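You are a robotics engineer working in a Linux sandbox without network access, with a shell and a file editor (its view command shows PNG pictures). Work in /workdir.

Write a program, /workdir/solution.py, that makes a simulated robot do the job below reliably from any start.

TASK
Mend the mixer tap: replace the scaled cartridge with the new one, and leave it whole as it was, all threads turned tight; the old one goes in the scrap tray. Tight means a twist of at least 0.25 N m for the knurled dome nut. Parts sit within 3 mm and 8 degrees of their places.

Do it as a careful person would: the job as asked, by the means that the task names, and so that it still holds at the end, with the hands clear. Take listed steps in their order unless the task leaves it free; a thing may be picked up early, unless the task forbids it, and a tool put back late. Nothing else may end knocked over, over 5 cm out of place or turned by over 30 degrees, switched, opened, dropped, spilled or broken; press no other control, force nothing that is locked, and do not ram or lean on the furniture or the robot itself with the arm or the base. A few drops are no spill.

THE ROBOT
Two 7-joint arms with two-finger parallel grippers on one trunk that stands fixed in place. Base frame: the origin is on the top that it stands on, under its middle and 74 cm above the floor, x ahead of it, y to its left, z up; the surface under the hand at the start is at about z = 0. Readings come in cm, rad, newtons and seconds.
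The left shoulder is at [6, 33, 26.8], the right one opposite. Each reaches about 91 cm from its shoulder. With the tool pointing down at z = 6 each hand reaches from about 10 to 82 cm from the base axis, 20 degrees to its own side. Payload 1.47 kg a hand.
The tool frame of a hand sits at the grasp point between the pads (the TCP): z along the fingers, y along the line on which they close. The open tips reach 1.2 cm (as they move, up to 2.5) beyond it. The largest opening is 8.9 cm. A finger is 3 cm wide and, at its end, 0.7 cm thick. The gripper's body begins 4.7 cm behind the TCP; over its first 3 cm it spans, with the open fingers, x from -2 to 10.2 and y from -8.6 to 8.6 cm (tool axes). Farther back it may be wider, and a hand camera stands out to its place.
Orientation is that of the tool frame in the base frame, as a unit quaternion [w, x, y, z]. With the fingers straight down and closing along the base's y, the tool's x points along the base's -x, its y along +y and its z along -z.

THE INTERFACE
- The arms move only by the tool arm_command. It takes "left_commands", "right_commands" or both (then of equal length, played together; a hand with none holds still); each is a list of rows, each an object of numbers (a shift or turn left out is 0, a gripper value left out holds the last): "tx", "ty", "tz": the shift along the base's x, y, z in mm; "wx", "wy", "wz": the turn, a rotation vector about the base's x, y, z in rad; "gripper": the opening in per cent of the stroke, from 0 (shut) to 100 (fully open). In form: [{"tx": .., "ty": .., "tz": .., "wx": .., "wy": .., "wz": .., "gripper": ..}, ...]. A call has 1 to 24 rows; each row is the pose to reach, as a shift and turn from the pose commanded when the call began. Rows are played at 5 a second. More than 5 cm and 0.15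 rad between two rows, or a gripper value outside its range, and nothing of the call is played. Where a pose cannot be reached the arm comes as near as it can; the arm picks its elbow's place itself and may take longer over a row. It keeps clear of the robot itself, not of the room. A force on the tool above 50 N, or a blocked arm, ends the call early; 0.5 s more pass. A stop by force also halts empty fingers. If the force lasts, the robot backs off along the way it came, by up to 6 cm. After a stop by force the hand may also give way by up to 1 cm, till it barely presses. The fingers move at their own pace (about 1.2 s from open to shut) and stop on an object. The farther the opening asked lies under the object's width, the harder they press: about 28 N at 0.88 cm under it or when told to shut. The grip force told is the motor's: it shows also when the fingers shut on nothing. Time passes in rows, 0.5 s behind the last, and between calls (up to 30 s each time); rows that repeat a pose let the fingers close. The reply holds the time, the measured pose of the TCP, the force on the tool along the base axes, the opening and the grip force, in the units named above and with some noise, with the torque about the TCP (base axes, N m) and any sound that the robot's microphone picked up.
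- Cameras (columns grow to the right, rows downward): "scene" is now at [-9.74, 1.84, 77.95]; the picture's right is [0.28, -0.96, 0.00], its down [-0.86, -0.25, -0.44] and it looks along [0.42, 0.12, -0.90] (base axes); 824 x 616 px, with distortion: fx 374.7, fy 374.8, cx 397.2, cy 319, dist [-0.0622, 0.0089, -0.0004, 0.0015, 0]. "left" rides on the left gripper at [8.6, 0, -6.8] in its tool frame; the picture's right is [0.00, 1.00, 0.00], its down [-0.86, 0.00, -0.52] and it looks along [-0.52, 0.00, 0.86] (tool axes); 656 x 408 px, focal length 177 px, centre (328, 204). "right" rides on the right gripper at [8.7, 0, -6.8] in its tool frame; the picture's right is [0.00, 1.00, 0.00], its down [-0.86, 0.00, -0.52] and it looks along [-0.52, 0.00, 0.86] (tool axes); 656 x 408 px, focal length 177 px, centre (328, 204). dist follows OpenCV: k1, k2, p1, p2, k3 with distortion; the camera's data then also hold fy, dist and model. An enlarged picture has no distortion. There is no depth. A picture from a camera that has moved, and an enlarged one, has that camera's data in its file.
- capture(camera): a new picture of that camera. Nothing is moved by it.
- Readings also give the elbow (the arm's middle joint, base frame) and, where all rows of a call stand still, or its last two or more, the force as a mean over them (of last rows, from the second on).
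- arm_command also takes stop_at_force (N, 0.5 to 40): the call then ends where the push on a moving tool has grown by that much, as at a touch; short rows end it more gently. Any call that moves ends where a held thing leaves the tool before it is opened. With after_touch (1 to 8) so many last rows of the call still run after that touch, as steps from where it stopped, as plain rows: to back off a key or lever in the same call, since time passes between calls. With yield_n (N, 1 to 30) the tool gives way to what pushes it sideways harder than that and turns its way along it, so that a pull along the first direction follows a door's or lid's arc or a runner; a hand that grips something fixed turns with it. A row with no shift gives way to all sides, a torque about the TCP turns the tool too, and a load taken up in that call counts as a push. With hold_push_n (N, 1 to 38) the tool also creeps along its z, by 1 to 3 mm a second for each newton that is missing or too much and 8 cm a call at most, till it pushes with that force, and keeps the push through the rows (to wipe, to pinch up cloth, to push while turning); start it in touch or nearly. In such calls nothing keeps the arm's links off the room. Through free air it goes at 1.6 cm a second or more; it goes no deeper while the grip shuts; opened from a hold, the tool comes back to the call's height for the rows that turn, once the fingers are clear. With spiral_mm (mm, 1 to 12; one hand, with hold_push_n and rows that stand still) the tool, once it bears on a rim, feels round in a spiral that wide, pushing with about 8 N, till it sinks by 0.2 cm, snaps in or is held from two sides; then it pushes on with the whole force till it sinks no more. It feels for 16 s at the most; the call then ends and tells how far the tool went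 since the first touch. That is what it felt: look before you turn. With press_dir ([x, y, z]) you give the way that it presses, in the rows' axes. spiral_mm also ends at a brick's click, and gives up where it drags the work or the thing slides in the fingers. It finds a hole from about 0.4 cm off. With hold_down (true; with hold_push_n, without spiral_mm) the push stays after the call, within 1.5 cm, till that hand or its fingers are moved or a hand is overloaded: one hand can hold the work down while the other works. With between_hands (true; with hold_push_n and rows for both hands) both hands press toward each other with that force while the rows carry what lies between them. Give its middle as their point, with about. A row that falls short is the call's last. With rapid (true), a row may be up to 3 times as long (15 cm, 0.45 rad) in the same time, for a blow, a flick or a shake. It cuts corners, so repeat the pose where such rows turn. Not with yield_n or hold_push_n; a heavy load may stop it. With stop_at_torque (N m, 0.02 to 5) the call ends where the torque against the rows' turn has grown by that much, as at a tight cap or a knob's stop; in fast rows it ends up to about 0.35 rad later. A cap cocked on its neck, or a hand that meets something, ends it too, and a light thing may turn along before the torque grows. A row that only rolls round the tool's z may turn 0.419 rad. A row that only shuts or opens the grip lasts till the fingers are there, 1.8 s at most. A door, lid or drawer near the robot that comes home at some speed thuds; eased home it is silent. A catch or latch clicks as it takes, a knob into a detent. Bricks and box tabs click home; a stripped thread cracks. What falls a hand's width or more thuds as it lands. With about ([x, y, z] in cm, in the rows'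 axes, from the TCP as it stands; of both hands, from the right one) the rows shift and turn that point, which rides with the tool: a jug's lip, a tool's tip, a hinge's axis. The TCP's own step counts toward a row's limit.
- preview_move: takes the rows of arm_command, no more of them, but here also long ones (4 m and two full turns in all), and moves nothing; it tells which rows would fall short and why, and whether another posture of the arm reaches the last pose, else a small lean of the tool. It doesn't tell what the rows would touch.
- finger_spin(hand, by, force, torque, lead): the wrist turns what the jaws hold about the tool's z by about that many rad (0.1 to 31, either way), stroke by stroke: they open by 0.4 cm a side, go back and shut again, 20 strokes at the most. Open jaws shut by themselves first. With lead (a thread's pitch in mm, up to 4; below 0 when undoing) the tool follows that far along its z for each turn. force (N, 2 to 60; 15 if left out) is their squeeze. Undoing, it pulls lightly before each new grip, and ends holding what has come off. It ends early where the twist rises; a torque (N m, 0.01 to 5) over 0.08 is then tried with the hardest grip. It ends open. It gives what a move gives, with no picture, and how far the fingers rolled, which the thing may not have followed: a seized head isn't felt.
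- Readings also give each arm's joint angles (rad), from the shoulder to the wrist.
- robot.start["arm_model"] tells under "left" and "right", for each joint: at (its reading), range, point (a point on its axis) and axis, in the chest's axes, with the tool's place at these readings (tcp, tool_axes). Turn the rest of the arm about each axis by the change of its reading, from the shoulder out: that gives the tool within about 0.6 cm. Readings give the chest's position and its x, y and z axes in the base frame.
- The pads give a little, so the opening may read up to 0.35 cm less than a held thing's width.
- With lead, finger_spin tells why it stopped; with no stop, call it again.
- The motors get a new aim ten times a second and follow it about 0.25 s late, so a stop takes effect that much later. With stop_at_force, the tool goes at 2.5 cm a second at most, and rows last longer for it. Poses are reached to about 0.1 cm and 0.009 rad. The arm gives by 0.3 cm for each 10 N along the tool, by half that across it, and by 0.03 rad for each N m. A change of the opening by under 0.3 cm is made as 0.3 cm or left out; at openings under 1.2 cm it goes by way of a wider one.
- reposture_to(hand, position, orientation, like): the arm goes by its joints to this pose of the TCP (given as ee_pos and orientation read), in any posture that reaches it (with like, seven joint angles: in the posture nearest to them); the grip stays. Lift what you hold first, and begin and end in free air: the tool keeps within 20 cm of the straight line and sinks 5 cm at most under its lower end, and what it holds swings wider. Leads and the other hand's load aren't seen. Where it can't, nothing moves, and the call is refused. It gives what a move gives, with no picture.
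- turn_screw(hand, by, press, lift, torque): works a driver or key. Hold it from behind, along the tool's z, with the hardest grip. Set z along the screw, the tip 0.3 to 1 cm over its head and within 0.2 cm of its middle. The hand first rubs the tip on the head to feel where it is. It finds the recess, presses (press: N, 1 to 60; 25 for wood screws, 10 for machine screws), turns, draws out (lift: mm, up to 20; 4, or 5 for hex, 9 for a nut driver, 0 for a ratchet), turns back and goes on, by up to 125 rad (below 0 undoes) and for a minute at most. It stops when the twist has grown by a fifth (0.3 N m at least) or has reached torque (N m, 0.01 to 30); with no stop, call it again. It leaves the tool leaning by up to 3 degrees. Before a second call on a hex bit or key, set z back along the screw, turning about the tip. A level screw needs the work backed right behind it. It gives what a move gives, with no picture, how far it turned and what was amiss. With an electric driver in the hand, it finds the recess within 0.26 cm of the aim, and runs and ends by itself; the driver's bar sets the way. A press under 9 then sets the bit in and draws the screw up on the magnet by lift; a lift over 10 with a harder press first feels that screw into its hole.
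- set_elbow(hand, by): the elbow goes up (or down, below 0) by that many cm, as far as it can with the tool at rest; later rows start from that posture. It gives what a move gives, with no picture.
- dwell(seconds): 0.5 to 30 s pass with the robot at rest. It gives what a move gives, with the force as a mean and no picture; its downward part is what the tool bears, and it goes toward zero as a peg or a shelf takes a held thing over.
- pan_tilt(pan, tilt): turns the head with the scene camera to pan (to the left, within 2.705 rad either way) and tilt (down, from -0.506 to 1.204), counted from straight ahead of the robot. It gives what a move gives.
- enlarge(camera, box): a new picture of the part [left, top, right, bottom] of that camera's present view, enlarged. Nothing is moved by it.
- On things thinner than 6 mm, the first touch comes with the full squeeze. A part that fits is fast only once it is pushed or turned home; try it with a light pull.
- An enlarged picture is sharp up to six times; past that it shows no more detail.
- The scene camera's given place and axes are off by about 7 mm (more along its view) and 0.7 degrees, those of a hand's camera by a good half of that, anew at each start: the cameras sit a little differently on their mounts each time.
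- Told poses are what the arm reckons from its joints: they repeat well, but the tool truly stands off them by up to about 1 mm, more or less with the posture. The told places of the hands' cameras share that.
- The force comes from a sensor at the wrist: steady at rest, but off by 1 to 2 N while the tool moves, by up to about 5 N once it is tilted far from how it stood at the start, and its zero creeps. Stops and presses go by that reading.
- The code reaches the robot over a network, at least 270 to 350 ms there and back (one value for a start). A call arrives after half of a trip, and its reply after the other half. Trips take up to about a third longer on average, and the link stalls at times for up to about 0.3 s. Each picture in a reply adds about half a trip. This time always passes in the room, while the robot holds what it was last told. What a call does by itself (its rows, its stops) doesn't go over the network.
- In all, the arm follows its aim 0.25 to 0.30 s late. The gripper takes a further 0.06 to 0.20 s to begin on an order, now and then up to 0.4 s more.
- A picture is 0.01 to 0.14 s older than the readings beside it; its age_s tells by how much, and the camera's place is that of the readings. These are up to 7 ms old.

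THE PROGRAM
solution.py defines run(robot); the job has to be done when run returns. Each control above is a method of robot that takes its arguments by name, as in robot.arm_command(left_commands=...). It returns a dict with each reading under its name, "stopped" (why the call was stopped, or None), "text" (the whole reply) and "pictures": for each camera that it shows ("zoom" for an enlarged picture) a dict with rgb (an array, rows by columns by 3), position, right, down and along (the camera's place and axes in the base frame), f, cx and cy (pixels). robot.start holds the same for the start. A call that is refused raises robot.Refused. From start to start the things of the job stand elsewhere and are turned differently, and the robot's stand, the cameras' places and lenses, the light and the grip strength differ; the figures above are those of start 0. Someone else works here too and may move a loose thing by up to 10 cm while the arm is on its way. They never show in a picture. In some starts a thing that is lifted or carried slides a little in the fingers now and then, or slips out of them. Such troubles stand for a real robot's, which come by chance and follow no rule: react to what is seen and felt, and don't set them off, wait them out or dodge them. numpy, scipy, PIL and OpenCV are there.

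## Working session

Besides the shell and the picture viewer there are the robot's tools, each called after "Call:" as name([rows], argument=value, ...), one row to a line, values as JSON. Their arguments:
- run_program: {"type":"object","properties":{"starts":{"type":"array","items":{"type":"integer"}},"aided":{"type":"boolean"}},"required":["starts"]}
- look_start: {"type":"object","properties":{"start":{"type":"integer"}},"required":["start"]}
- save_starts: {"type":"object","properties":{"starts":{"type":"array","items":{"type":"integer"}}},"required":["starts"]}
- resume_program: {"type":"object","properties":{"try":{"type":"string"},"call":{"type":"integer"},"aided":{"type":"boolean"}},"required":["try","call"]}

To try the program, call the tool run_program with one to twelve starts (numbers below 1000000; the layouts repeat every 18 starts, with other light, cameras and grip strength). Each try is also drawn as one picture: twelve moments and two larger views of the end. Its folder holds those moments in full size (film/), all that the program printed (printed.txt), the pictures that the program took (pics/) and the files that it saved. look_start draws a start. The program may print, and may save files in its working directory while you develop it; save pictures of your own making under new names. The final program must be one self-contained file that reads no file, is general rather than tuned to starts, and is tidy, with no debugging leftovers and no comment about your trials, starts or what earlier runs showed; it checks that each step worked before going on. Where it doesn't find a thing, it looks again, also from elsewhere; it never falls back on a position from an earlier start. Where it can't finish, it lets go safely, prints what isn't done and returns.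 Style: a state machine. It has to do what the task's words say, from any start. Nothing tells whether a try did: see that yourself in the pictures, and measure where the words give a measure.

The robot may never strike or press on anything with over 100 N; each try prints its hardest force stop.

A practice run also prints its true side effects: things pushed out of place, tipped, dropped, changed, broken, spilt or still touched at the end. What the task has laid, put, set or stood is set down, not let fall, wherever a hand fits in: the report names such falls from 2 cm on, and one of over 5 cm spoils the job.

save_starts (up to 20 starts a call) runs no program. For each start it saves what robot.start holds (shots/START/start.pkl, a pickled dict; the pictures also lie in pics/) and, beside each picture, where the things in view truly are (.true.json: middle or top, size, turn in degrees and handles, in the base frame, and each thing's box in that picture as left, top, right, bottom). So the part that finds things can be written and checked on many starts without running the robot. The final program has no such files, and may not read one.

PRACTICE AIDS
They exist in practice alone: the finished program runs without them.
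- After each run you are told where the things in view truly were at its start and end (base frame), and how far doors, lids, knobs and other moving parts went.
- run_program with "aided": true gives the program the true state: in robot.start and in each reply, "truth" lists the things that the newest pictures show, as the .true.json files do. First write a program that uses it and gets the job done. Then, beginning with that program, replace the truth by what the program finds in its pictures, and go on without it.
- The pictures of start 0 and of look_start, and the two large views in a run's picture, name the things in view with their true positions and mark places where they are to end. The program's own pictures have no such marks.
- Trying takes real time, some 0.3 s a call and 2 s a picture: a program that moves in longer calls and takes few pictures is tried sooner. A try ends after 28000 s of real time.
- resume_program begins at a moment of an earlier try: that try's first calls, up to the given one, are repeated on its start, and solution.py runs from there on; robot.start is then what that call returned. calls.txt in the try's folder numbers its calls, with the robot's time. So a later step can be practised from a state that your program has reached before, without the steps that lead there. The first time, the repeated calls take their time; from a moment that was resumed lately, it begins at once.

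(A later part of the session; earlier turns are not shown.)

```bash
cd /workdir && cat src/c_parts.py src/d_vision.py src/e_plan.py
```

```text
# ---------------------------------------------------------------- the things of the job

CARTRIDGE = [lathe((1.75, 0), (1.75, 3.2)), lathe((1.1, 3.2), (1.1, 4.3)), block((-0.5, 0.5), (-0.5, 0.5), (4.3, 6.5)),
             block((-2.0, 2.0), (-0.25, 0.25), (2.6, 3.2))]
SOLIDS = {
    "tap": [block((-7, 7), (-6, 6), (0, 1.0)), lathe((2.5, 1.0), (2.5, 9.6)), lathe((2.0, 9.6), (2.0, 10.7)),
            beam((-2, 1.6, 4.0, 8.0), (-13, 1.6, 5.0, 8.0))],
    "lever": [lathe((1.9, 0), (1.9, 2.2), (1.7, 2.6)), beam((-1.2, 1.0, 2.0, 2.65), (-8.8, 0.9, 2.9, 3.4))],
    "nut": [lathe((2.6, 0), (2.6, 1.7), (2.3, 2.2), (1.2, 2.6))],
    "old": CARTRIDGE,
    "new": CARTRIDGE,
    "tray": [block((-6.5, 6.5), (-5.5, 5.5), (0, 3.0))],
    "leaflet": [Solid([(x, y, z) for x in (-21, 21) for y, z in ((-9.65, 0), (5.4, 26.5), (9.65, 0))])],
}
PARTS = ("lever", "nut", "old", "new")
NAMES = {"lever": "lever", "nut": "dome nut", "old": "scaled cartridge", "new": "new cartridge",
         "tap": "tap", "tray": "scrap tray", "leaflet": "leaflet"}
SEAT_HEIGHT = {"lever": 12.4, "nut": 9.6, "old": 7.7, "new": 7.7}
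GRIP_WIDTH = {"lever": 3.8, "nut": 5.2, "old": 1.0, "new": 1.0}
GRIP_DEPTH = {"lever": 0.35, "nut": 0.35, "old": 4.5, "new": 4.5}
GRIP_YAWS = {"lever": np.radians([90, -90, 65, 115, -65, -115]), "nut": np.radians(np.arange(0, 360, 30)),
             "old": np.radians([90, -90, 0, 180]), "new": np.radians([90, -90, 0, 180])}
SYMMETRY = {"lever": [0.0], "nut": np.radians(np.arange(0, 360, 30)), "old": [0.0, np.pi], "new": [0.0, np.pi]}
TRAY_FLOOR = 0.4
CAMERA_MAST = [block((-10, 8), (-2.5, 2.5), (7, 11)), lathe((5.5, 0), (5.5, 8)),
               Solid(np.r_[circle(2.5, 10) - [3, 0, 0], circle(3.0, 70) - [10, 0, 0]])]


def outline_balls(name):
    """Points that span a thing, as balls without a radius in its own frame."""
    points = np.vstack([solid.corners[::4 if len(solid.corners) > 16 else 1] for solid in SOLIDS[name]])
    if name == "lever":
        points = np.r_[points, [(x, y, 2.4) for x in (-1, 1) for y in (-3, -5, -7)]]
    return np.c_[points, np.zeros(len(points))]


# ---------------------------------------------------------------- pictures

class View:
    """A picture with its camera, corrected by what is known of the camera's mount."""

    def __init__(self, picture, correction=np.eye(4)):
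        self.rgb = picture["rgb"]
        self.told = shift(*picture["position"])
        axes = np.c_[picture["right"], picture["down"], picture["along"]]
        self.told[:3, :3] = Rotation.from_matrix(axes).as_matrix()
        self.focal = np.array([picture["f"], picture.get("fy", picture["f"])], float)
        self.centre = np.array([picture["cx"], picture["cy"]]) - 0.5
        self.dist = np.array(picture.get("dist", np.zeros(5)), float)
        self.size = np.array(self.rgb.shape[1::-1])
        self.correct(correction)

    def correct(self, correction):
        self.camera = self.told @ correction
        self.eye = place_of(self.camera)

    def project(self, points):
        local = (np.asarray(points, float) - self.eye) @ self.camera[:3, :3]
        flat = np.clip(local[..., :2] / np.maximum(local[..., 2:], 1e-3), -2.5, 2.5)
        square = (flat ** 2).sum(-1, keepdims=True)
        return self.centre + self.focal * flat * (1 + self.dist[0] * square + self.dist[1] * square ** 2)

    def shows(self, pixels, border=0):
        return ((pixels >= border) & (pixels <= self.size - 1 - border)).all(-1)

    def on_level(self, pixels, z):
        """Where the rays through some pixels meet a level plane."""
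        seen = (np.asarray(pixels, float) - self.centre) / self.focal
        flat = seen
        for _ in range(5):
            square = (flat ** 2).sum(-1, keepdims=True)
            flat = seen / (1 + self.dist[0] * square + self.dist[1] * square ** 2)
        rays = np.concatenate([flat, np.ones_like(flat[..., :1])], -1) @ self.camera[:3, :3].T
        return self.eye + rays * (z - self.eye[2]) / np.minimum(rays[..., 2:], -1e-3)

    def sample(self, image, pixels):
        """Values of an image of this view's size at some pixels."""
        flat = np.asarray(pixels, np.float32).reshape(-1, 2)
        padded = np.r_[flat, np.zeros((-len(flat) % 512, 2), np.float32)].reshape(-1, 512, 2)
        values = cv2.remap(image, padded[..., 0], padded[..., 1], cv2.INTER_LINEAR, borderMode=cv2.BORDER_REPLICATE)
        return values.reshape((-1,) + image.shape[2:])[:len(flat)].reshape(np.shape(pixels)[:-1] + image.shape[2:])


def green_of(rgb):
    f = cv2.GaussianBlur(rgb, (0, 0), 1.0).astype(np.float32) + 4
    return (f[..., 1] > 1.13 * f[..., 0]) & (f[..., 1] > 1.04 * f[..., 2])


class Mat:
    """A map of where the table's green mat has been seen."""

    CELL, LOW, HIGH = 0.5, np.array([-20.0, -95.0]), np.array([100.0, 95.0])

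    def __init__(self):
        xs, ys = (np.arange(low, high, self.CELL) for low, high in zip(self.LOW, self.HIGH))
        self.points = np.stack(np.meshgrid(xs, ys, [0.0], indexing="ij"), -1)[:, :, 0]
        self.seen = np.zeros(self.points.shape[:2], bool)
        bearings = np.radians(np.arange(-45, 46, 15))
        self.ahead = np.c_[np.cos(bearings), np.sin(bearings), 0 * bearings]

    def add(self, views):
        for view in views:
            pixels = view.project(self.points)
            green = (view.sample(green_of(view.rgb).astype(np.float32), pixels) > 0.9) & view.shows(pixels, 3)
            self.seen |= ndimage.binary_opening(green, iterations=4)
        labels, count = ndimage.label(self.seen)
        table = labels == 1 + np.argmax(np.bincount(labels.ravel(), minlength=2)[1:])
        self.limits = (self.points[table] @ self.ahead.T).max(0)
        hull = cv2.convexHull(np.argwhere(table)[:, ::-1].astype(np.int32))
        inside = cv2.fillConvexPoly(np.zeros(table.shape, np.uint8), hull, 1)
        self.depth = ndimage.distance_transform_edt(np.pad(inside, 1))[1:-1, 1:-1] * self.CELL

    def room_ahead(self, points):
        return (self.limits - points @ self.ahead.T).min(1)

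    def margin(self, x, y):
        """How far points lie inside the mat's edge."""
        i, j = (np.clip(np.round((v - low) / self.CELL), 0, size - 1).astype(int)
                for v, low, size in zip((x, y), self.LOW, self.depth.shape))
        return self.depth[i, j]


# ---------------------------------------------------------------- room and planning

HOVER = 4.5
SPARE_OPENING = 1.8


class Room:
    """What is known of the table and of the things on it."""

    def __init__(self, arms):
        self.arms = arms
        self.poses = {}
        self.mat = Mat()

    def obstacles(self, skip=()):
        return [(inverse(pose), solid) for name, pose in self.poses.items() if name not in skip for solid in SOLIDS[name]]

    def gap(self, balls, skip=()):
        """The least distance of some balls from the things, and from the wall behind the table."""
        points, radii = balls[:, :3], balls[:, 3]
        gaps = [(solid.distance(carry(into, points)) - radii).min() for into, solid in self.obstacles(skip)]
        return min(gaps + [(self.mat.room_ahead(points) - radii).min()])

    def robot_gap(self, arm, balls):
        """The least distance of some balls of one arm from the rest of the robot."""
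        points, radii = balls[:, :3], balls[:, 3]
        gaps = [(solid.distance(points) - radii).min() for solid in CAMERA_MAST]
        others = [np.c_[np.linspace(each.shoulder * [1, 1, 0], each.shoulder, 6), np.linspace(6.3, 7.5, 6)]
                  for each in self.arms]
        for each in self.arms:
            if each is not arm:
                others += [each.link_balls(each.reading("joint angles")), moved_balls(each.pose, PALM_BALLS)]
        others = np.vstack(others)
        between = np.linalg.norm(points[:, None] - others[:, :3], axis=2) - radii[:, None] - others[:, 3]
        return min(gaps + [between.min()])

    def hidden(self, eye, points, skip=()):
        """Which points the things, the mast or the arms' feet hide from an eye."""
        blocked = np.zeros(len(points), bool)
        foot = lathe((6.5, 0), (6.5, 33))
        robot = [(np.eye(4), solid) for solid in CAMERA_MAST]
        robot += [(shift(*-arm.shoulder[:2]), foot) for arm in self.arms]
        for into, solid in self.obstacles(skip) + robot:
            blocked |= solid.entry(carry(into, eye), carry(into, points), skin=0.05) < 1
        return blocked

    def strain(self, arm, tool, opening, skip=(), least=0.5):
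        """How awkward a pose of the hand is, from 0 up; None where it is out of reach or touches something."""
        fingers = moved_balls(tool, np.r_[finger_balls(opening), finger_balls(max(opening - SPARE_OPENING, 0))])
        palm = moved_balls(tool, PALM_BALLS)
        if (fingers[:, 2] - fingers[:, 3]).min() < 0.1 or (palm[:, 2] - palm[:, 3]).min() < 0.5:
            return None
        gap = min(self.gap(fingers, skip), self.gap(palm) - 0.5)
        own = self.robot_gap(arm, np.r_[fingers, palm])
        if gap < least or own < 0.5:
            return None
        joints = arm.posture(tool)
        if joints is None or self.gap(arm.link_balls(joints)) < 1.5:
            return None
        return (max(0, 2.5 - gap) + 0.5 * max(0, 5 - own) + 3 * max(0, abs(joints[6]) - 2.0) + 0.15 * abs(joints[6])
                + 8 * max(0, joints[3] - 2.9) + 4 * max(0, 1.35 - joints[3]))

    def path(self, arm, goal, opening, load=None):
        """Poses from the arm's aim to a goal: up, round the arm's foot and down, as low as is clear."""
        start = arm.aim
        balls = np.r_[finger_balls(opening), PALM_BALLS, np.zeros((0, 4)) if load is None else load]
        needed = min([2.0] + [self.gap(moved_balls(end, balls)) - 0.05 for end in (start, goal)])
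        wrist = -arm.sense * arm.reading("joint angles")[6]
        ends = []
        for tool, near in ((start, wrist), (goal, 0.0)):
            reach, bearing = arm.polar(tool[:3, 3])
            roll = near + wrapped(yaw_of(tool) - bearing - near)
            ends.append((np.array([reach, bearing, roll]), turn(z=-yaw_of(tool)) @ shift(*-tool[:3, 3]) @ tool))
        (first, first_lean), (last, last_lean) = ends
        length = np.hypot(last[0] - first[0], (last[1] - first[1]) * max(first[0], last[0]))
        angle = abs(last[1:].sum() - first[1:].sum()) + apart(first_lean, last_lean)[1]
        count = int(max(1, np.ceil(length / 3.0), np.ceil(angle / 0.13)))
        for height in np.arange(max(start[2, 3], goal[2, 3]), 47.0, 2.0):
            poses = []
            for share in np.linspace(0, 1, count + 1):
                reach, bearing, roll = first + share * (last - first)
                x, y = arm.shoulder[:2] + reach * np.array([np.cos(bearing), np.sin(bearing)])
                poses.append(standing(x, y, height, bearing + roll) @ blend(first_lean, last_lean, share))
            poses = straight(start, poses[0]) + poses[1:] + straight(poses[-1], goal)
            swept = np.vstack([moved_balls(pose, balls) for pose in poses])
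            if self.gap(swept) >= needed and self.robot_gap(arm, swept) > 0:
                return poses
        return None

    def free_spots(self, name, centre, yaws):
        """Upright poses on bare mat near a centre, with room for a hand round them, the nearest first."""
        outline = outline_balls(name)
        spots = []
        for dx, dy in itertools.product(np.arange(-36, 37, 2.0), repeat=2):
            x, y = centre[0] + dx, centre[1] + dy
            if self.mat.margin(x, y) < 6.0:
                continue
            for yaw in yaws:
                pose = standing(x, y, 0, yaw)
                balls = moved_balls(pose, np.r_[outline, [(0, 0, 2.0, 3.0)]])
                gap = self.gap(balls, skip=[name])
                if gap > 2.5 and self.mat.margin(*balls[:, :2].T).min() > 3.0:
                    spots.append((0.1 * np.hypot(dx, dy) + 0.6 * max(0, 6 - gap), pose))
        return sorted(spots, key=lambda spot: spot[0])


def straight(start, goal, step=3.0):
    count = int(np.ceil(apart(start, goal)[0] / step - 0.01))
    return [blend(start, goal, (i + 1) / count) for i in range(count)]


def upright_grip(name, yaw, lean=0.0):
    """The tool's pose in the frame of a part that is gripped from above, leaning about the closing line."""
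    pad = 1.0
    above_tips = tip_reach(GRIP_WIDTH[name]) - pad
    return standing(0, 0, GRIP_DEPTH[name] + pad + 0.8 * abs(np.sin(lean)), yaw) @ DOWN @ turn(y=lean) @ shift(z=-above_tips)
```

```bash
cd /workdir && cat dev/job0.py
```

```text
# ---- first aided job (development only)
import pickle
TN={'lever':'tap lever','nut':'knurled dome nut','old':'scaled cartridge','new':'new cartridge','tray':'scrap tray','leaflet':'leaflet'}
np.set_printoptions(precision=2,suppress=True,linewidth=170)
class Job:
    def __init__(s,robot):
        s.link=Link(robot); s.arms=[Arm(s.link,'right'),Arm(s.link,'left')]; s.room=Room(s.arms); s.log=[]; s.truth={}; s.held=None; s.grip=None
        s.room.mat.add([View(p) for p in robot.start['pictures'].values()])
        s.mount={a.side:inverse(a.pose)@View(robot.start['pictures'][a.side]).told for a in s.arms}
        s.take(robot.start); s.arm=s.arms[0]
    def take(s,r):
        s.raw={t['name']:t for t in r.get('truth',[])}
        for k,n in TN.items():
            if n in s.raw:
                t=s.raw[n]; P=standing(*t['centre'][:2],t['foot_top_z'][0],np.radians(t['yaw']))
                if k=='lever': P=P@shift(y=3.45)
                s.truth[k]=P
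    def shot(s,tag,cam,point=None,radius=0):
        if point is None: r=s.link.call('capture',camera=cam); pic=r['pictures'][cam]
        else:
            a=[a for a in s.arms if a.side==cam][0]; l=carry(inverse(a.pose@s.mount[cam]),point)
            hh=max(34,radius*176.7/l[2]); hw=hh*656/408; u=np.clip([328+176.7*l[0]/l[2],204+176.7*l[1]/l[2]],[hw,hh],[656-hw,408-hh])
            r=s.link.call('enlarge',camera=cam,box=[float(v) for v in (u[0]-hw,u[1]-hh,u[0]+hw,u[1]+hh)]); pic=r['pictures']['zoom']
        s.take(r); s.log.append(dict(tag=tag,cam=cam,pic=pic,truth=s.raw,held=s.held,grip=s.grip,now={k:v for k,v in s.link.now.items() if k not in('pictures','truth','arm_model','text')}))
        return pic
    def say(s,tag):
        a=s.arm; n=s.link.now; ex=[x for x in n['text'].split('\n') if not x.startswith(('t:','left','right','chest','head'))]
        print(f"{n['t']} {tag} p={place_of(a.pose)} yaw={np.degrees(yaw_of(a.pose)):.0f} w={a.opening} F={a.force} {[e[:90] for e in ex]}")
    def go(s,arm,options,opening,then=lambda t:[]):
        load=None if s.held is None or arm is not s.arm else moved_balls(inverse(s.grip),outline_balls(s.held))
        for o in sorted(options,key=lambda o:o[0])[:12]:
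            path=s.room.path(arm,o[1],max(opening or 0,arm.opening),load)
            if path is None: print('   no path'); continue
            if not arm.can_follow(path+then(o)): print('   preview no',round(o[0],2),place_of(o[1]),round(np.degrees(yaw_of(o[1]))),arm.verdict[25:150]); continue
            st=arm.play(path,opening)
            if st: s.say('STOPPED'); raise Setback(st)
            arm.settle(o[1])
            if apart(arm.pose,o[1])[0]>0.3: s.say('SHORT'); raise Setback('short')
            return o
        raise Setback('no way')
    def opts(s,arm,tools,opening,skip=()):
        return [(c+extra,t) for extra,t in tools for c in [s.room.strain(arm,t,opening,skip)] if c is not None]
    def seat(s,n): return s.room.poses['tap']@shift(z=SEAT_HEIGHT[n])
    def pick(s,n,mount=True,leans=(0,)):
        arm=s.arm; w=GRIP_WIDTH[n]+SPARE_OPENING
        for attempt in range(4):
            P=s.room.poses[n]; O=[]
            for i,yaw in enumerate(GRIP_YAWS[n]):
              for lean in leans:
                G=upright_grip(n,yaw,lean); c=s.room.strain(arm,P@G,w,skip=PARTS+('tap',) if P[2,3]>5 else [n])
                if c is None: continue
                if mount:
                    cs=[c for y in SYMMETRY[n] for c in [s.room.strain(arm,s.seat(n)@turn(z=y)@G,w,skip=PARTS+('tap',))] if c is not None]
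                    if not cs: continue
                    c+=min(cs)
                O.append((c+(0.2*i if n!='nut' else 0)+3*abs(lean),P@G@shift(z=-HOVER),G))
            if not O: return False
            _,H,G=s.go(arm,O,w,lambda o:[P@o[2]])
            s.shot('hover '+n,arm.side,carry(P,[0,0,1.5 if n in('lever','nut') else 3.2]),3.8)
            if apart(P,s.truth[n])[0]>0.3:
                print('MOVED',n,place_of(P),s.raw.get(TN[n])); s.room.poses[n]=s.truth[n]; continue
            st=arm.line(P@G,step=1.0,stop_at_force=6); 
            if st: s.say('bump'); raise Setback('bump')
            arm.grip(0); s.say('gripped '+n); s.held,s.grip=n,G; del s.room.poses[n]
            s.inhand('gripped'); return True
    def inhand(s,tag):
        n=s.held; P=s.arm.pose@inverse(s.grip)
        s.shot(tag+' '+n,s.arm.side,carry(P,[0,0,1.5 if n in('lever','nut') else 3.2]),3.8)
        t=s.raw.get(TN[n]); d=place_of(inverse(s.arm.pose)@s.truth[n])-place_of(inverse(s.grip))
        print('    inhand',tag,n,'d(tool)',d,'tilt',t and t['tilt'],'dyaw',round(np.degrees(wrapped(yaw_of(s.truth[n])-yaw_of(P)))),'w',s.arm.opening, 'SLID' if np.abs(d).max()>.2 or (t and t['tilt']>1) else '', t if np.abs(d).max()>.2 else '')
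        if s.arm.opening<GRIP_WIDTH[n]-.5:
            s.say('LOST'); s.shot('lost',s.arm.side); s.shot('lost','scene'); print(s.raw.get(TN[n])); raise Setback('lost')
    def lift(s,h,slow=0):
        a=s.arm; z0=a.aim
        ps=straight(z0,shift(z=slow)@z0,0.3)+straight(shift(z=slow)@z0,shift(z=h)@z0,1.5)
        a.play(ps); s.say('lifted'); s.inhand('lifted')
    def put(s,spots,skip=()):
        a=s.arm; n=s.held; O=[]; w=GRIP_WIDTH[n]+SPARE_OPENING
        for c0,P in spots:
            c=s.room.strain(a,P@s.grip,w,skip=skip)
            if c is not None: O.append((c+c0,shift(z=3.5)@P@s.grip,P))
            if len(O)>40: break
        _,H,P=s.go(a,O,None,lambda o:[o[2]@s.grip]); s.inhand('carried')
        a.line(shift(z=1.0)@P@s.grip); a.line(shift(z=-1)@P@s.grip,step=0.3,stop_at_force=4); s.say('down')
        a.grip(w); s.held=None; a.line(a.aim@shift(z=-HOVER)); s.shot('put '+n,a.side,carry(P,[0,0,2]),4.5); s.room.poses[n]=s.truth[n]; print('    put',n,place_of(P),s.raw.get(TN[n]))
    def park(s):
        n=s.held; y0=yaw_of(s.room.poses['tap'])
        s.put(s.room.free_spots(n,place_of(s.room.poses['tap']),{'lever':y0+np.array([0,np.pi/2,-np.pi/2]),'nut':[yaw_of(s.grip)*-1+s.arm.polar(place_of(s.room.poses['tap']))[1]]}.get(n,y0+np.arange(4)*np.pi/2)))
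    def over(s,h):
        a=s.arm; n=s.held
        O=[(c,shift(z=h)@t,t) for y in SYMMETRY[n] for t in [s.seat(n)@turn(z=y)@s.grip] for c in [s.room.strain(a,t,2.8,skip=PARTS+('tap',))] if c is not None]
        t=s.go(a,O,None)[2]; s.inhand('over'); return t
    def release(s,n,w):
        a=s.arm; a.grip(w); s.held=None; a.line(shift(z=HOVER+1)@a.aim); s.shot('mounted '+n,a.side,carry(s.seat(n),[0,0,2.5]),3.8); s.room.poses[n]=s.truth[n]; print('    mounted',s.raw.get(TN[n]))
    def undo(s):
        arm=s.arm
        for i in range(5):
            r=s.link.call('finger_spin',hand=arm.side,by=-31,force=40,lead=-1.5); arm.aim=arm.pose; s.say('spin')
            if 'come off' in r['text']: break
    def run(s):
        R=s.room
        for a in s.arms[::-1]:
            b=-0.15*np.sign(a.shoulder[1]); t=standing(a.shoulder[0]+27*np.cos(b),a.shoulder[1]+27*np.sin(b),37,b)@DOWN
            p=R.path(a,t,8.9)
            if p is None: print('no survey path',a.side); continue
            a.play(p); a.settle(t)
        R.mat.add([View(s.shot('survey',c)) for c in ('scene','left','right')])
        for a in s.arms:
            if all(k in s.truth for k in ('new','tray','leaflet')): break
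            for d in (1.6,-1.6):
                t=turn(z=d); t=shift(*place_of(a.aim))@standing(0,0,0,a.polar(place_of(a.aim))[1]+d)@DOWN
                p=R.path(a,t,8.9)
                if p: a.play(p); R.mat.add([View(s.shot('survey2',a.side))])
        for k in TN:
            if k in s.truth: R.poses[k]=s.truth[k]
        print('found',list(R.poses),R.mat.limits)
        R.poses['tap']=tap=standing(*R.poses['nut'][:2,3],0,yaw_of(R.poses['lever'])); R.poses['old']=s.seat('old')
        arm,idle=s.arms
        work=np.array([place_of(R.poses[k]) for k in ('tap','new','tray')])
        s.go(idle,[(c-0.1*min(45,np.linalg.norm(work[:,:2]-t[:2,3],axis=1).min()),t) for b in np.radians(np.arange(-30,121,15)) for r in (27,40) for t in [standing(6+r*np.cos(b),33+r*np.sin(b),38,b)@DOWN] for c in [R.strain(idle,t,8.9,least=5)] if c is not None],None)
        for roll in (-1.9,0,1.9):
            b=arm.polar(place_of(tap))[1]
            O=s.opts(arm,[(abs(d),standing(*tap[:2,3],23,b+roll+d)@DOWN) for d in (0,.3,-.3,.6,-.6)],8.9)
            s.go(arm,O,8.9); s.shot('tap plate',arm.side,carry(tap,[0,0,4]),10); s.shot('tap dots',arm.side,carry(tap,[0,-1,15]),3.5)
        s.pick('lever',False); s.lift(4,2.1); s.park()
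        s.pick('nut',False)
        s.undo()
        s.inhand('undone'); s.lift(5.5,0.9); s.park()
        s.pick('old',False); s.lift(5,1.8)
        for k in range(2):
            tr=R.poses['tray']
            s.shot('tray',arm.side); 
            if apart(tr,s.truth['tray'])[0]>.3: print('MOVED tray'); tr=R.poses['tray']=s.truth['tray']
        spots=[(0.3*np.hypot(x,y),standing(*carry(tr,[x,y,TRAY_FLOOR]),yaw)) for x in (0,-2,2,-3.4,3.4) for y in (0,-2.4,2.4) for yaw in np.arange(6)*np.pi/3]
        s.put(sorted(spots,key=lambda o:o[0]),skip=['tray']); print('    tray now',s.raw.get('scrap tray'))
        if not s.pick('new'):
            print('RELOCATE'); s.pick('new',False,leans=(-.25,.25,-.45,.45,-.6,.6)); s.lift(3); s.park(); s.pick('new')
        s.lift(3); t=s.over(4.2)
        arm.line(shift(z=-.3)@t,step=0.3,stop_at_force=4); s.say(f'touch dz={arm.pose[2,3]-t[2,3]:.2f}')
        for f in (15,28):
            arm.play([arm.aim]*8,hold_push_n=f); s.say(f'push dz={arm.pose[2,3]-t[2,3]:.2f}')
        s.inhand('seated'); s.release('new',2.8)
        s.pick('nut'); s.lift(3); t=s.over(5.6)
        arm.line(shift(z=-.3)@t,step=0.4,stop_at_force=4); s.say(f'touch dz={arm.pose[2,3]-t[2,3]:.2f}')
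        for i in range(3):
            r=s.link.call('finger_spin',hand=arm.side,by=31,force=40,lead=1.5,torque=0.45); arm.aim=arm.pose; s.say(f'spin dz={arm.pose[2,3]-t[2,3]:.2f}')
            if r['stopped']: break
        s.release('nut',7)
        s.pick('lever'); s.lift(3); t=s.over(2.8)
        arm.line(shift(z=-.3)@t,step=0.3,stop_at_force=4); s.say(f'touch dz={arm.pose[2,3]-t[2,3]:.2f}')
        for f in (15,32):
            arm.play([arm.aim]*8,hold_push_n=f); s.say(f'push dz={arm.pose[2,3]-t[2,3]:.2f}')
        s.inhand('seated'); s.release('lever',5.6)
def run(robot):
    j=Job(robot)
    try: j.run()
    except Setback as e: print('SETBACK',e)
    finally: pickle.dump(j.log,open('log.pkl','wb'))
```

```bash
cd /workdir && cut -c1-330 runs/012_start3/printed.txt | tail -40; echo ------; cut -c1-330 runs/012_start14/printed.txt | tail -60; nproc; free -g
```

```text
found ['lever', 'nut', 'new', 'tray', 'leaflet'] [ 85.91  87.1   82.36  72.    89.16 101.24 106.42]
58.8 gripped lever p=[23.01 14.91 15.15] yaw=90 w=3.8 F=[0.  0.5 0.3] []
    inhand gripped lever d(tool) [ 0.04 -0.01  0.01] tilt 0 dyaw 0 w 3.8  
61.9 lifted p=[22.99 14.99 19.16] yaw=90 w=3.8 F=[-0.1  0.5 -1.2] ['heard: pop']
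    inhand lifted lever d(tool) [0.06 0.02 0.02] tilt 0 dyaw 0 w 3.8  
    inhand carried lever d(tool) [ 0.17 -0.01  0.  ] tilt 0 dyaw 0 w 3.8  
73.9 down p=[29.03 31.08  2.7 ] yaw=0 w=3.8 F=[0.3 0.4 0. ] ['stopped in row 7 (right hand): the force on the tool changed by as much as was asked; the ']
    put lever [29. 31.  0.] {'name': 'tap lever', 'centre': [25.7, 31.1, 1.7], 'size': [3.8, 10.7, 3.4], 'yaw': -90.0, 'tilt': 0, 'foot_top_z': [0.0, 3.4]}
87.4 gripped nut p=[22.95 15.   12.21] yaw=60 w=5.28 F=[0.  0.3 0.3] []
    inhand gripped nut d(tool) [0.03 0.04 0.04] tilt 0 dyaw 0 w 5.28  
155.3 spin p=[22.99 15.01 12.72] yaw=-100 w=6.64 F=[0.1 0.3 0.2] ['fingers rolled: -16.057', 'strokes: 6']
219.4 spin p=[22.99 15.02 13.12] yaw=-100 w=6.72 F=[0.4 0.2 0.3] ['fingers rolled: -12.566', 'strokes: 5']
266.5 spin p=[22.89 15.19 13.29] yaw=123 w=6.64 F=[0.  0.3 0.3] ['fingers rolled: -3.229', 'strokes: 5', 'stopped: it turns too hard, or the strokes slip, at about 0.76 N m']
303.7 spin p=[23.09 14.85 13.67] yaw=126 w=6.72 F=[0.2 0.2 0.1] ['fingers rolled: -2.513', 'strokes: 5', 'stopped: it turns too hard, or the strokes slip, at about 0.89 N m']
384.5 spin p=[23.01 15.07 13.96] yaw=107 w=6.64 F=[0.4 0.5 0.3] ['fingers rolled: -10.21', 'strokes: 9']
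    inhand undone nut d(tool) [ 0.   -0.04  1.2 ] tilt 0 dyaw -177 w 6.64 SLID {'name': 'knurled dome nut', 'centre': [23.0, 15.0, 11.5], 'size': [5.2, 5.2, 2.6], 'yaw': -130.0, 'tilt': 0, 'foot_top_z': [10.2, 12.8]}
387.1 lifted p=[22.93 15.08 19.48] yaw=107 w=6.64 F=[0.2 0.2 0.2] []
    inhand lifted nut d(tool) [0.07 0.01 6.72] tilt 0 dyaw -177 w 6.64 SLID {'name': 'knurled dome nut', 'centre': [23.0, 15.0, 11.5], 'size': [5.2, 5.2, 2.6], 'yaw': -130.0, 'tilt': 0, 'foot_top_z': [10.2, 12.8]}
    inhand carried nut d(tool) [  9.24 -15.94  -6.67] tilt 0 dyaw -141 w 6.64 SLID {'name': 'knurled dome nut', 'centre': [23.0, 15.0, 11.5], 'size': [5.2, 5.2, 2.6], 'yaw': -130.0, 'tilt': 0, 'foot_top_z': [10.2, 12.8]}
397.7 down p=[34.99  1.02  1.96] yaw=71 w=6.64 F=[-0.1  0.4  1.2] ['stopped in row 7 (right hand): the force on the tool changed by as much as was asked; the ']
    put nut [35.  1.  0.] {'name': 'knurled dome nut', 'centre': [23.0, 15.0, 11.5], 'size': [5.2, 5.2, 2.6], 'yaw': -130.0, 'tilt': 0, 'foot_top_z': [10.2, 12.8]}
408.9 bump p=[23.02 15.02 15.22] yaw=90 w=2.8 F=[0.4 0.1 1.4] ['stopped in row 5 (right hand): the force on the tool changed by as much as was asked; the ']
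SETBACK bump
------
found ['lever', 'nut', 'new', 'tray', 'leaflet'] [ 97.23 103.92 105.3   99.5   90.8   75.92  57.28]
   no path
   no path
   no path
50.2 gripped lever p=[ 26.88 -15.58  15.09] yaw=135 w=3.81 F=[0.4 0.1 0.4] []
    inhand gripped lever d(tool) [ 0.03  0.   -0.05] tilt 0 dyaw 0 w 3.81  
53.4 lifted p=[ 26.83 -15.54  19.19] yaw=135 w=3.81 F=[ 0.3  0.2 -1.1] ['heard: pop']
    inhand lifted lever d(tool) [-0.04  0.01 -0.05] tilt 0 dyaw 0 w 3.81  
    inhand carried lever d(tool) [ 0.14  0.08 -0.08] tilt 0 dyaw 0 w 3.81  
65.7 down p=[18.9   2.52  2.68] yaw=45 w=3.81 F=[0.2 0.2 0.4] ['stopped in row 6 (right hand): the force on the tool changed by as much as was asked; the ']
    put lever [18.9  2.5  0. ] {'name': 'tap lever', 'centre': [16.6, 0.1, 1.7], 'size': [3.8, 10.7, 3.4], 'yaw': -45.0, 'tilt': 0, 'foot_top_z': [0.0, 3.4]}
79.8 gripped nut p=[ 26.89 -15.48  12.16] yaw=45 w=5.19 F=[0.3 0.  0.5] []
    inhand gripped nut d(tool) [-0.01  0.02 -0.01] tilt 0 dyaw 0 w 5.19  
148.2 spin p=[ 26.85 -15.56  12.55] yaw=-115 w=6.57 F=[ 0.1  0.3 -0.1] ['fingers rolled: -16.057', 'strokes: 6']
212.7 spin p=[ 26.84 -15.55  12.9 ] yaw=-115 w=6.57 F=[0.3 0.2 0.1] ['fingers rolled: -12.566', 'strokes: 5']
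262.5 spin p=[ 26.87 -15.57  13.57] yaw=-114 w=5.19 F=[ 0.   0.3 -1.2] ['fingers rolled: -9.425', 'strokes: 4', 'stopped: it has come off its thread and is still held']
    inhand undone nut d(tool) [ 0.02 -0.06  0.3 ] tilt 1 dyaw 179 w 5.19 SLID {'name': 'knurled dome nut', 'centre': [26.9, -15.6, 12.0], 'size': [5.2, 5.2, 2.6], 'yaw': 65.0, 'tilt': 1, 'foot_top_z': [10.7, 13.4]}
265.3 lifted p=[ 26.81 -15.56  19.13] yaw=-114 w=5.19 F=[ 0.1  0.3 -1.3] []
    inhand lifted nut d(tool) [ 0.05 -0.03  0.36] tilt 1 dyaw 179 w 5.19 SLID {'name': 'knurled dome nut', 'centre': [26.8, -15.6, 17.5], 'size': [5.2, 5.2, 2.6], 'yaw': 65.0, 'tilt': 1, 'foot_top_z': [16.2, 18.9]}
    inhand carried nut d(tool) [0.   0.02 0.31] tilt 0 dyaw -180 w 5.19 SLID {'name': 'knurled dome nut', 'centre': [24.9, 12.5, 4.6], 'size': [5.2, 5.2, 2.6], 'yaw': -140.0, 'tilt': 0, 'foot_top_z': [3.2, 5.9]}
280.8 down p=[24.88 12.47  2.8 ] yaw=40 w=5.19 F=[ 0.3  0.5 -0.1] ['stopped in row 4 (right hand): the force on the tool changed by as much as was asked; the ']
    put nut [24.9 12.5  0. ] {'name': 'knurled dome nut', 'centre': [24.9, 12.5, 1.3], 'size': [5.2, 5.2, 2.6], 'yaw': -140.0, 'tilt': 0, 'foot_top_z': [0.0, 2.6]}
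295.7 gripped old p=[ 26.89 -15.54  14.64] yaw=135 w=0.99 F=[-1.3 -1.   0. ] []
    inhand gripped old d(tool) [ 0.02  0.02 -0.01] tilt 0 dyaw 0 w 0.99  
298.9 lifted p=[ 26.93 -15.5   19.7 ] yaw=135 w=0.99 F=[-0.1  0.3 -0.6] []
    inhand lifted old d(tool) [ 0.02 -0.03  0.05] tilt 0 dyaw 0 w 0.99  
    inhand carried old d(tool) [ 0.06 -0.05 -0.04] tilt 0 dyaw 0 w 0.99  
311.6 down p=[ 44.75 -34.49   7.32] yaw=-30 w=0.99 F=[-0.2  0.2  0.4] ['stopped in row 6 (right hand): the force on the tool changed by as much as was asked; the ']
    put old [ 44.7 -34.5   0.4] {'name': 'scaled cartridge', 'centre': [44.8, -34.5, 3.7], 'size': [4.0, 3.5, 6.5], 'yaw': -120.0, 'tilt': 0, 'foot_top_z': [0.4, 6.9]}
    tray now {'name': 'scrap tray', 'centre': [44.7, -34.5, 1.5], 'size': [13.0, 11.0, 3.0], 'yaw': -51.0, 'tilt': 0, 'foot_top_z': [0.0, 3.0]}
RELOCATE
323.5 gripped new p=[ 19.26 -40.29   7.2 ] yaw=11 w=0.99 F=[0.9 0.2 1.6] []
    inhand gripped new d(tool) [-0.04  0.04  0.09] tilt 0 dyaw 0 w 0.99  
325.4 lifted p=[ 19.21 -40.25  10.13] yaw=11 w=0.99 F=[ 0.2  0.4 -1.2] []
    inhand lifted new d(tool) [0.03 0.01 0.08] tilt 0 dyaw 0 w 0.99  
    inhand carried new d(tool) [-0.02  0.01  0.04] tilt 0 dyaw 0 w 0.99  
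335.2 down p=[ 21.44 -34.07   7.2 ] yaw=-45 w=0.99 F=[-0.2  0.4  0.4] ['stopped in row 5 (right hand): the force on the tool changed by as much as was asked; the ']
    put new [ 20.9 -33.5   0. ] {'name': 'new cartridge', 'centre': [20.8, -33.5, 3.3], 'size': [4.0, 3.5, 6.5], 'yaw': 45.0, 'tilt': 0, 'foot_top_z': [0.0, 6.5]}
339.8 lifted p=[ 23.3  -35.85  13.9 ] yaw=-45 w=2.79 F=[ 0.2  0.5 -0.4] []
Traceback (most recent call last):
  File "solution.py", line 702, in run
    try: j.run()
         ~~~~~^^
  File "solution.py", line 684, in run
    s.lift(3); t=s.over(4.2)
    ~~~~~~^^^
  File "solution.py", line 622, in lift
    a.play(ps); s.say('lifted'); s.inhand('lifted')
                                 ~~~~~~~~^^^^^^^^^^
  File "solution.py", line 614, in inhand
    s.shot(tag+' '+n,s.arm.side,carry(P,[0,0,1.5 if n in('lever','nut') else 3.2]),3.8)
           ~~~~~~~^~
TypeError: can only concatenate str (not "NoneType") to str
2
               total        used        free      shared  buff/cache   available
Mem:               3           0           3           0           0           3
Swap:              0           0           0
```

```bash
cd /workdir && cat runs/012_start3/calls.txt | cut -c1-200 | tail -40; cat dev/mont.py; cat dev/g1.py
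```

```text
35 61.9 s arm_command
36 62.1 s enlarge
37 63.7 s preview_move
38 68.3 s arm_command
39 69.5 s reposture_to
40 69.8 s enlarge
41 71.8 s arm_command
42 73.9 s arm_command
43 76.0 s arm_command
44 77.3 s arm_command
45 77.6 s enlarge
46 78.1 s preview_move
47 81.6 s arm_command
48 82.8 s reposture_to
49 83.0 s enlarge
50 85.8 s arm_command
51 87.4 s arm_command
52 87.7 s enlarge
53 155.3 s finger_spin
54 219.4 s finger_spin
55 266.5 s finger_spin
56 303.7 s finger_spin
57 384.5 s finger_spin
58 384.8 s enlarge
59 387.1 s arm_command
60 387.4 s enlarge
61 389.1 s preview_move
62 392.4 s arm_command
63 393.9 s reposture_to
64 394.2 s enlarge
65 395.4 s arm_command
66 397.7 s arm_command
67 399.2 s arm_command
68 400.4 s arm_command
69 400.7 s enlarge
70 401.1 s preview_move
71 404.5 s arm_command
72 405.7 s reposture_to
73 406.0 s enlarge
74 408.9 s arm_command
import sys,cv2,numpy as np
out,cols,w=sys.argv[1],int(sys.argv[2]),int(sys.argv[3])
fs=sys.argv[4:]
ims=[]
for f in fs:
    i=cv2.imread(f); i=cv2.resize(i,(w,int(w*i.shape[0]/i.shape[1])),interpolation=cv2.INTER_AREA if i.shape[1]>w else cv2.INTER_CUBIC)
    cv2.putText(i,'/'.join(f.split('/')[-3:]).replace('/pics','').replace('.png',''),(3,12),cv2.FONT_HERSHEY_SIMPLEX,0.42,(0,255,255),1)
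    ims.append(i)
h=max(i.shape[0] for i in ims)
ims=[np.pad(i,((0,h-i.shape[0]),(0,0),(0,0))) for i in ims]
while len(ims)%cols: ims.append(np.zeros_like(ims[0]))
cv2.imwrite(out,np.vstack([np.hstack(ims[k:k+cols]) for k in range(0,len(ims),cols)]))
import sys; sys.path.insert(0,'dev')
from xlib import *
from scipy.optimize import least_squares
log=pickle.load(open('runs/009_start3/log.pkl','rb'))
T=np.array([23,15,0.])
def blobs(mask,amin):
    n,lab,st,c=cv2.connectedComponentsWithStats(mask.astype(np.uint8))
    return [(c[i]+0.0,st[i]) for i in range(1,n) if st[i,4]>amin]
obs=[]
for e in log:
    p=e['pic']; im=p['rgb'].astype(float)
    if e['tag']=='dots':
        for k,(m,g) in enumerate((((im[...,0]>1.8*im[...,1])&(im[...,0]>90),[-.42,.35,15.35]),((im[...,2]>1.4*im[...,0])&(im[...,2]>im[...,0]+35),[.42,.35,15.35]))):
            b=min(blobs(m,300),key=lambda b:np.linalg.norm(b[0]-proj(p,T+g))); obs.append((p,k,b[0])); print(e['n'],k,b[0]-proj(p,T+g),2*np.sqrt(b[1][4]/np.pi)/p['f']*np.linalg.norm(p['position']-T-g))
    if e['tag']=='plate':
        g=im.mean(2)
        for k,(sx,sy) in enumerate(((1,1),(1,-1),(-1,1),(-1,-1))):
            u=proj(p,T+[sx*5.8,sy*4.2,1.3]); x0,y0=int(u[0])-25,int(u[1])-25
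            if x0<0 or y0<0 or y0+50>408: continue
            w=g[y0:y0+50,x0:x0+50]; md=np.median(w)
            bs=[b for b in blobs(w>md+0.5*(w.max()-md),40) if b[1][0]>0 and b[1][1]>0 and b[1][0]+b[1][2]<50 and b[1][1]+b[1][3]<50 and b[1][4]>0.6*b[1][2]*b[1][3]]
            if len(bs)==1: obs.append((p,2+k,bs[0][0]+[x0,y0])); print(e['n'],2+k,bs[0][0]+[x0,y0]-u,bs[0][1])
def cal(p,c):
    R=np.stack([p['right'],p['down'],p['along']],1); R2=R@Rot.from_rotvec(c[3:]).as_matrix()
    return dict(p,position=p['position']+R@c[:3],right=R2[:,0],down=R2[:,1],along=R2[:,2])
def pts(v):
    t=np.array([v[6],v[7],0]); a,b,zb,d,o,zd=v[8:14]
    return t+np.array([[-d,o,zd],[d,o,zd],[a,b,zb],[a,-b,zb],[-a,b,zb],[-a,-b,zb]])
def res(v):
    P=pts(v); return np.concatenate([(proj(cal(p,v[:6]),P[k])-0.5-u)/p['f']*np.linalg.norm(p['position']-P[k])*10 for p,k,u in obs]+[[(v[10]-1.3)*1]])
r=least_squares(res,np.r_[np.zeros(6),23,15,5.8,4.2,1.3,.42,.35,15.35],loss='soft_l1',f_scale=.1)
print(r.x); print(r.fun[:-1].reshape(-1,2).T)
np.save('dev/cal009.npy',r.x)
```

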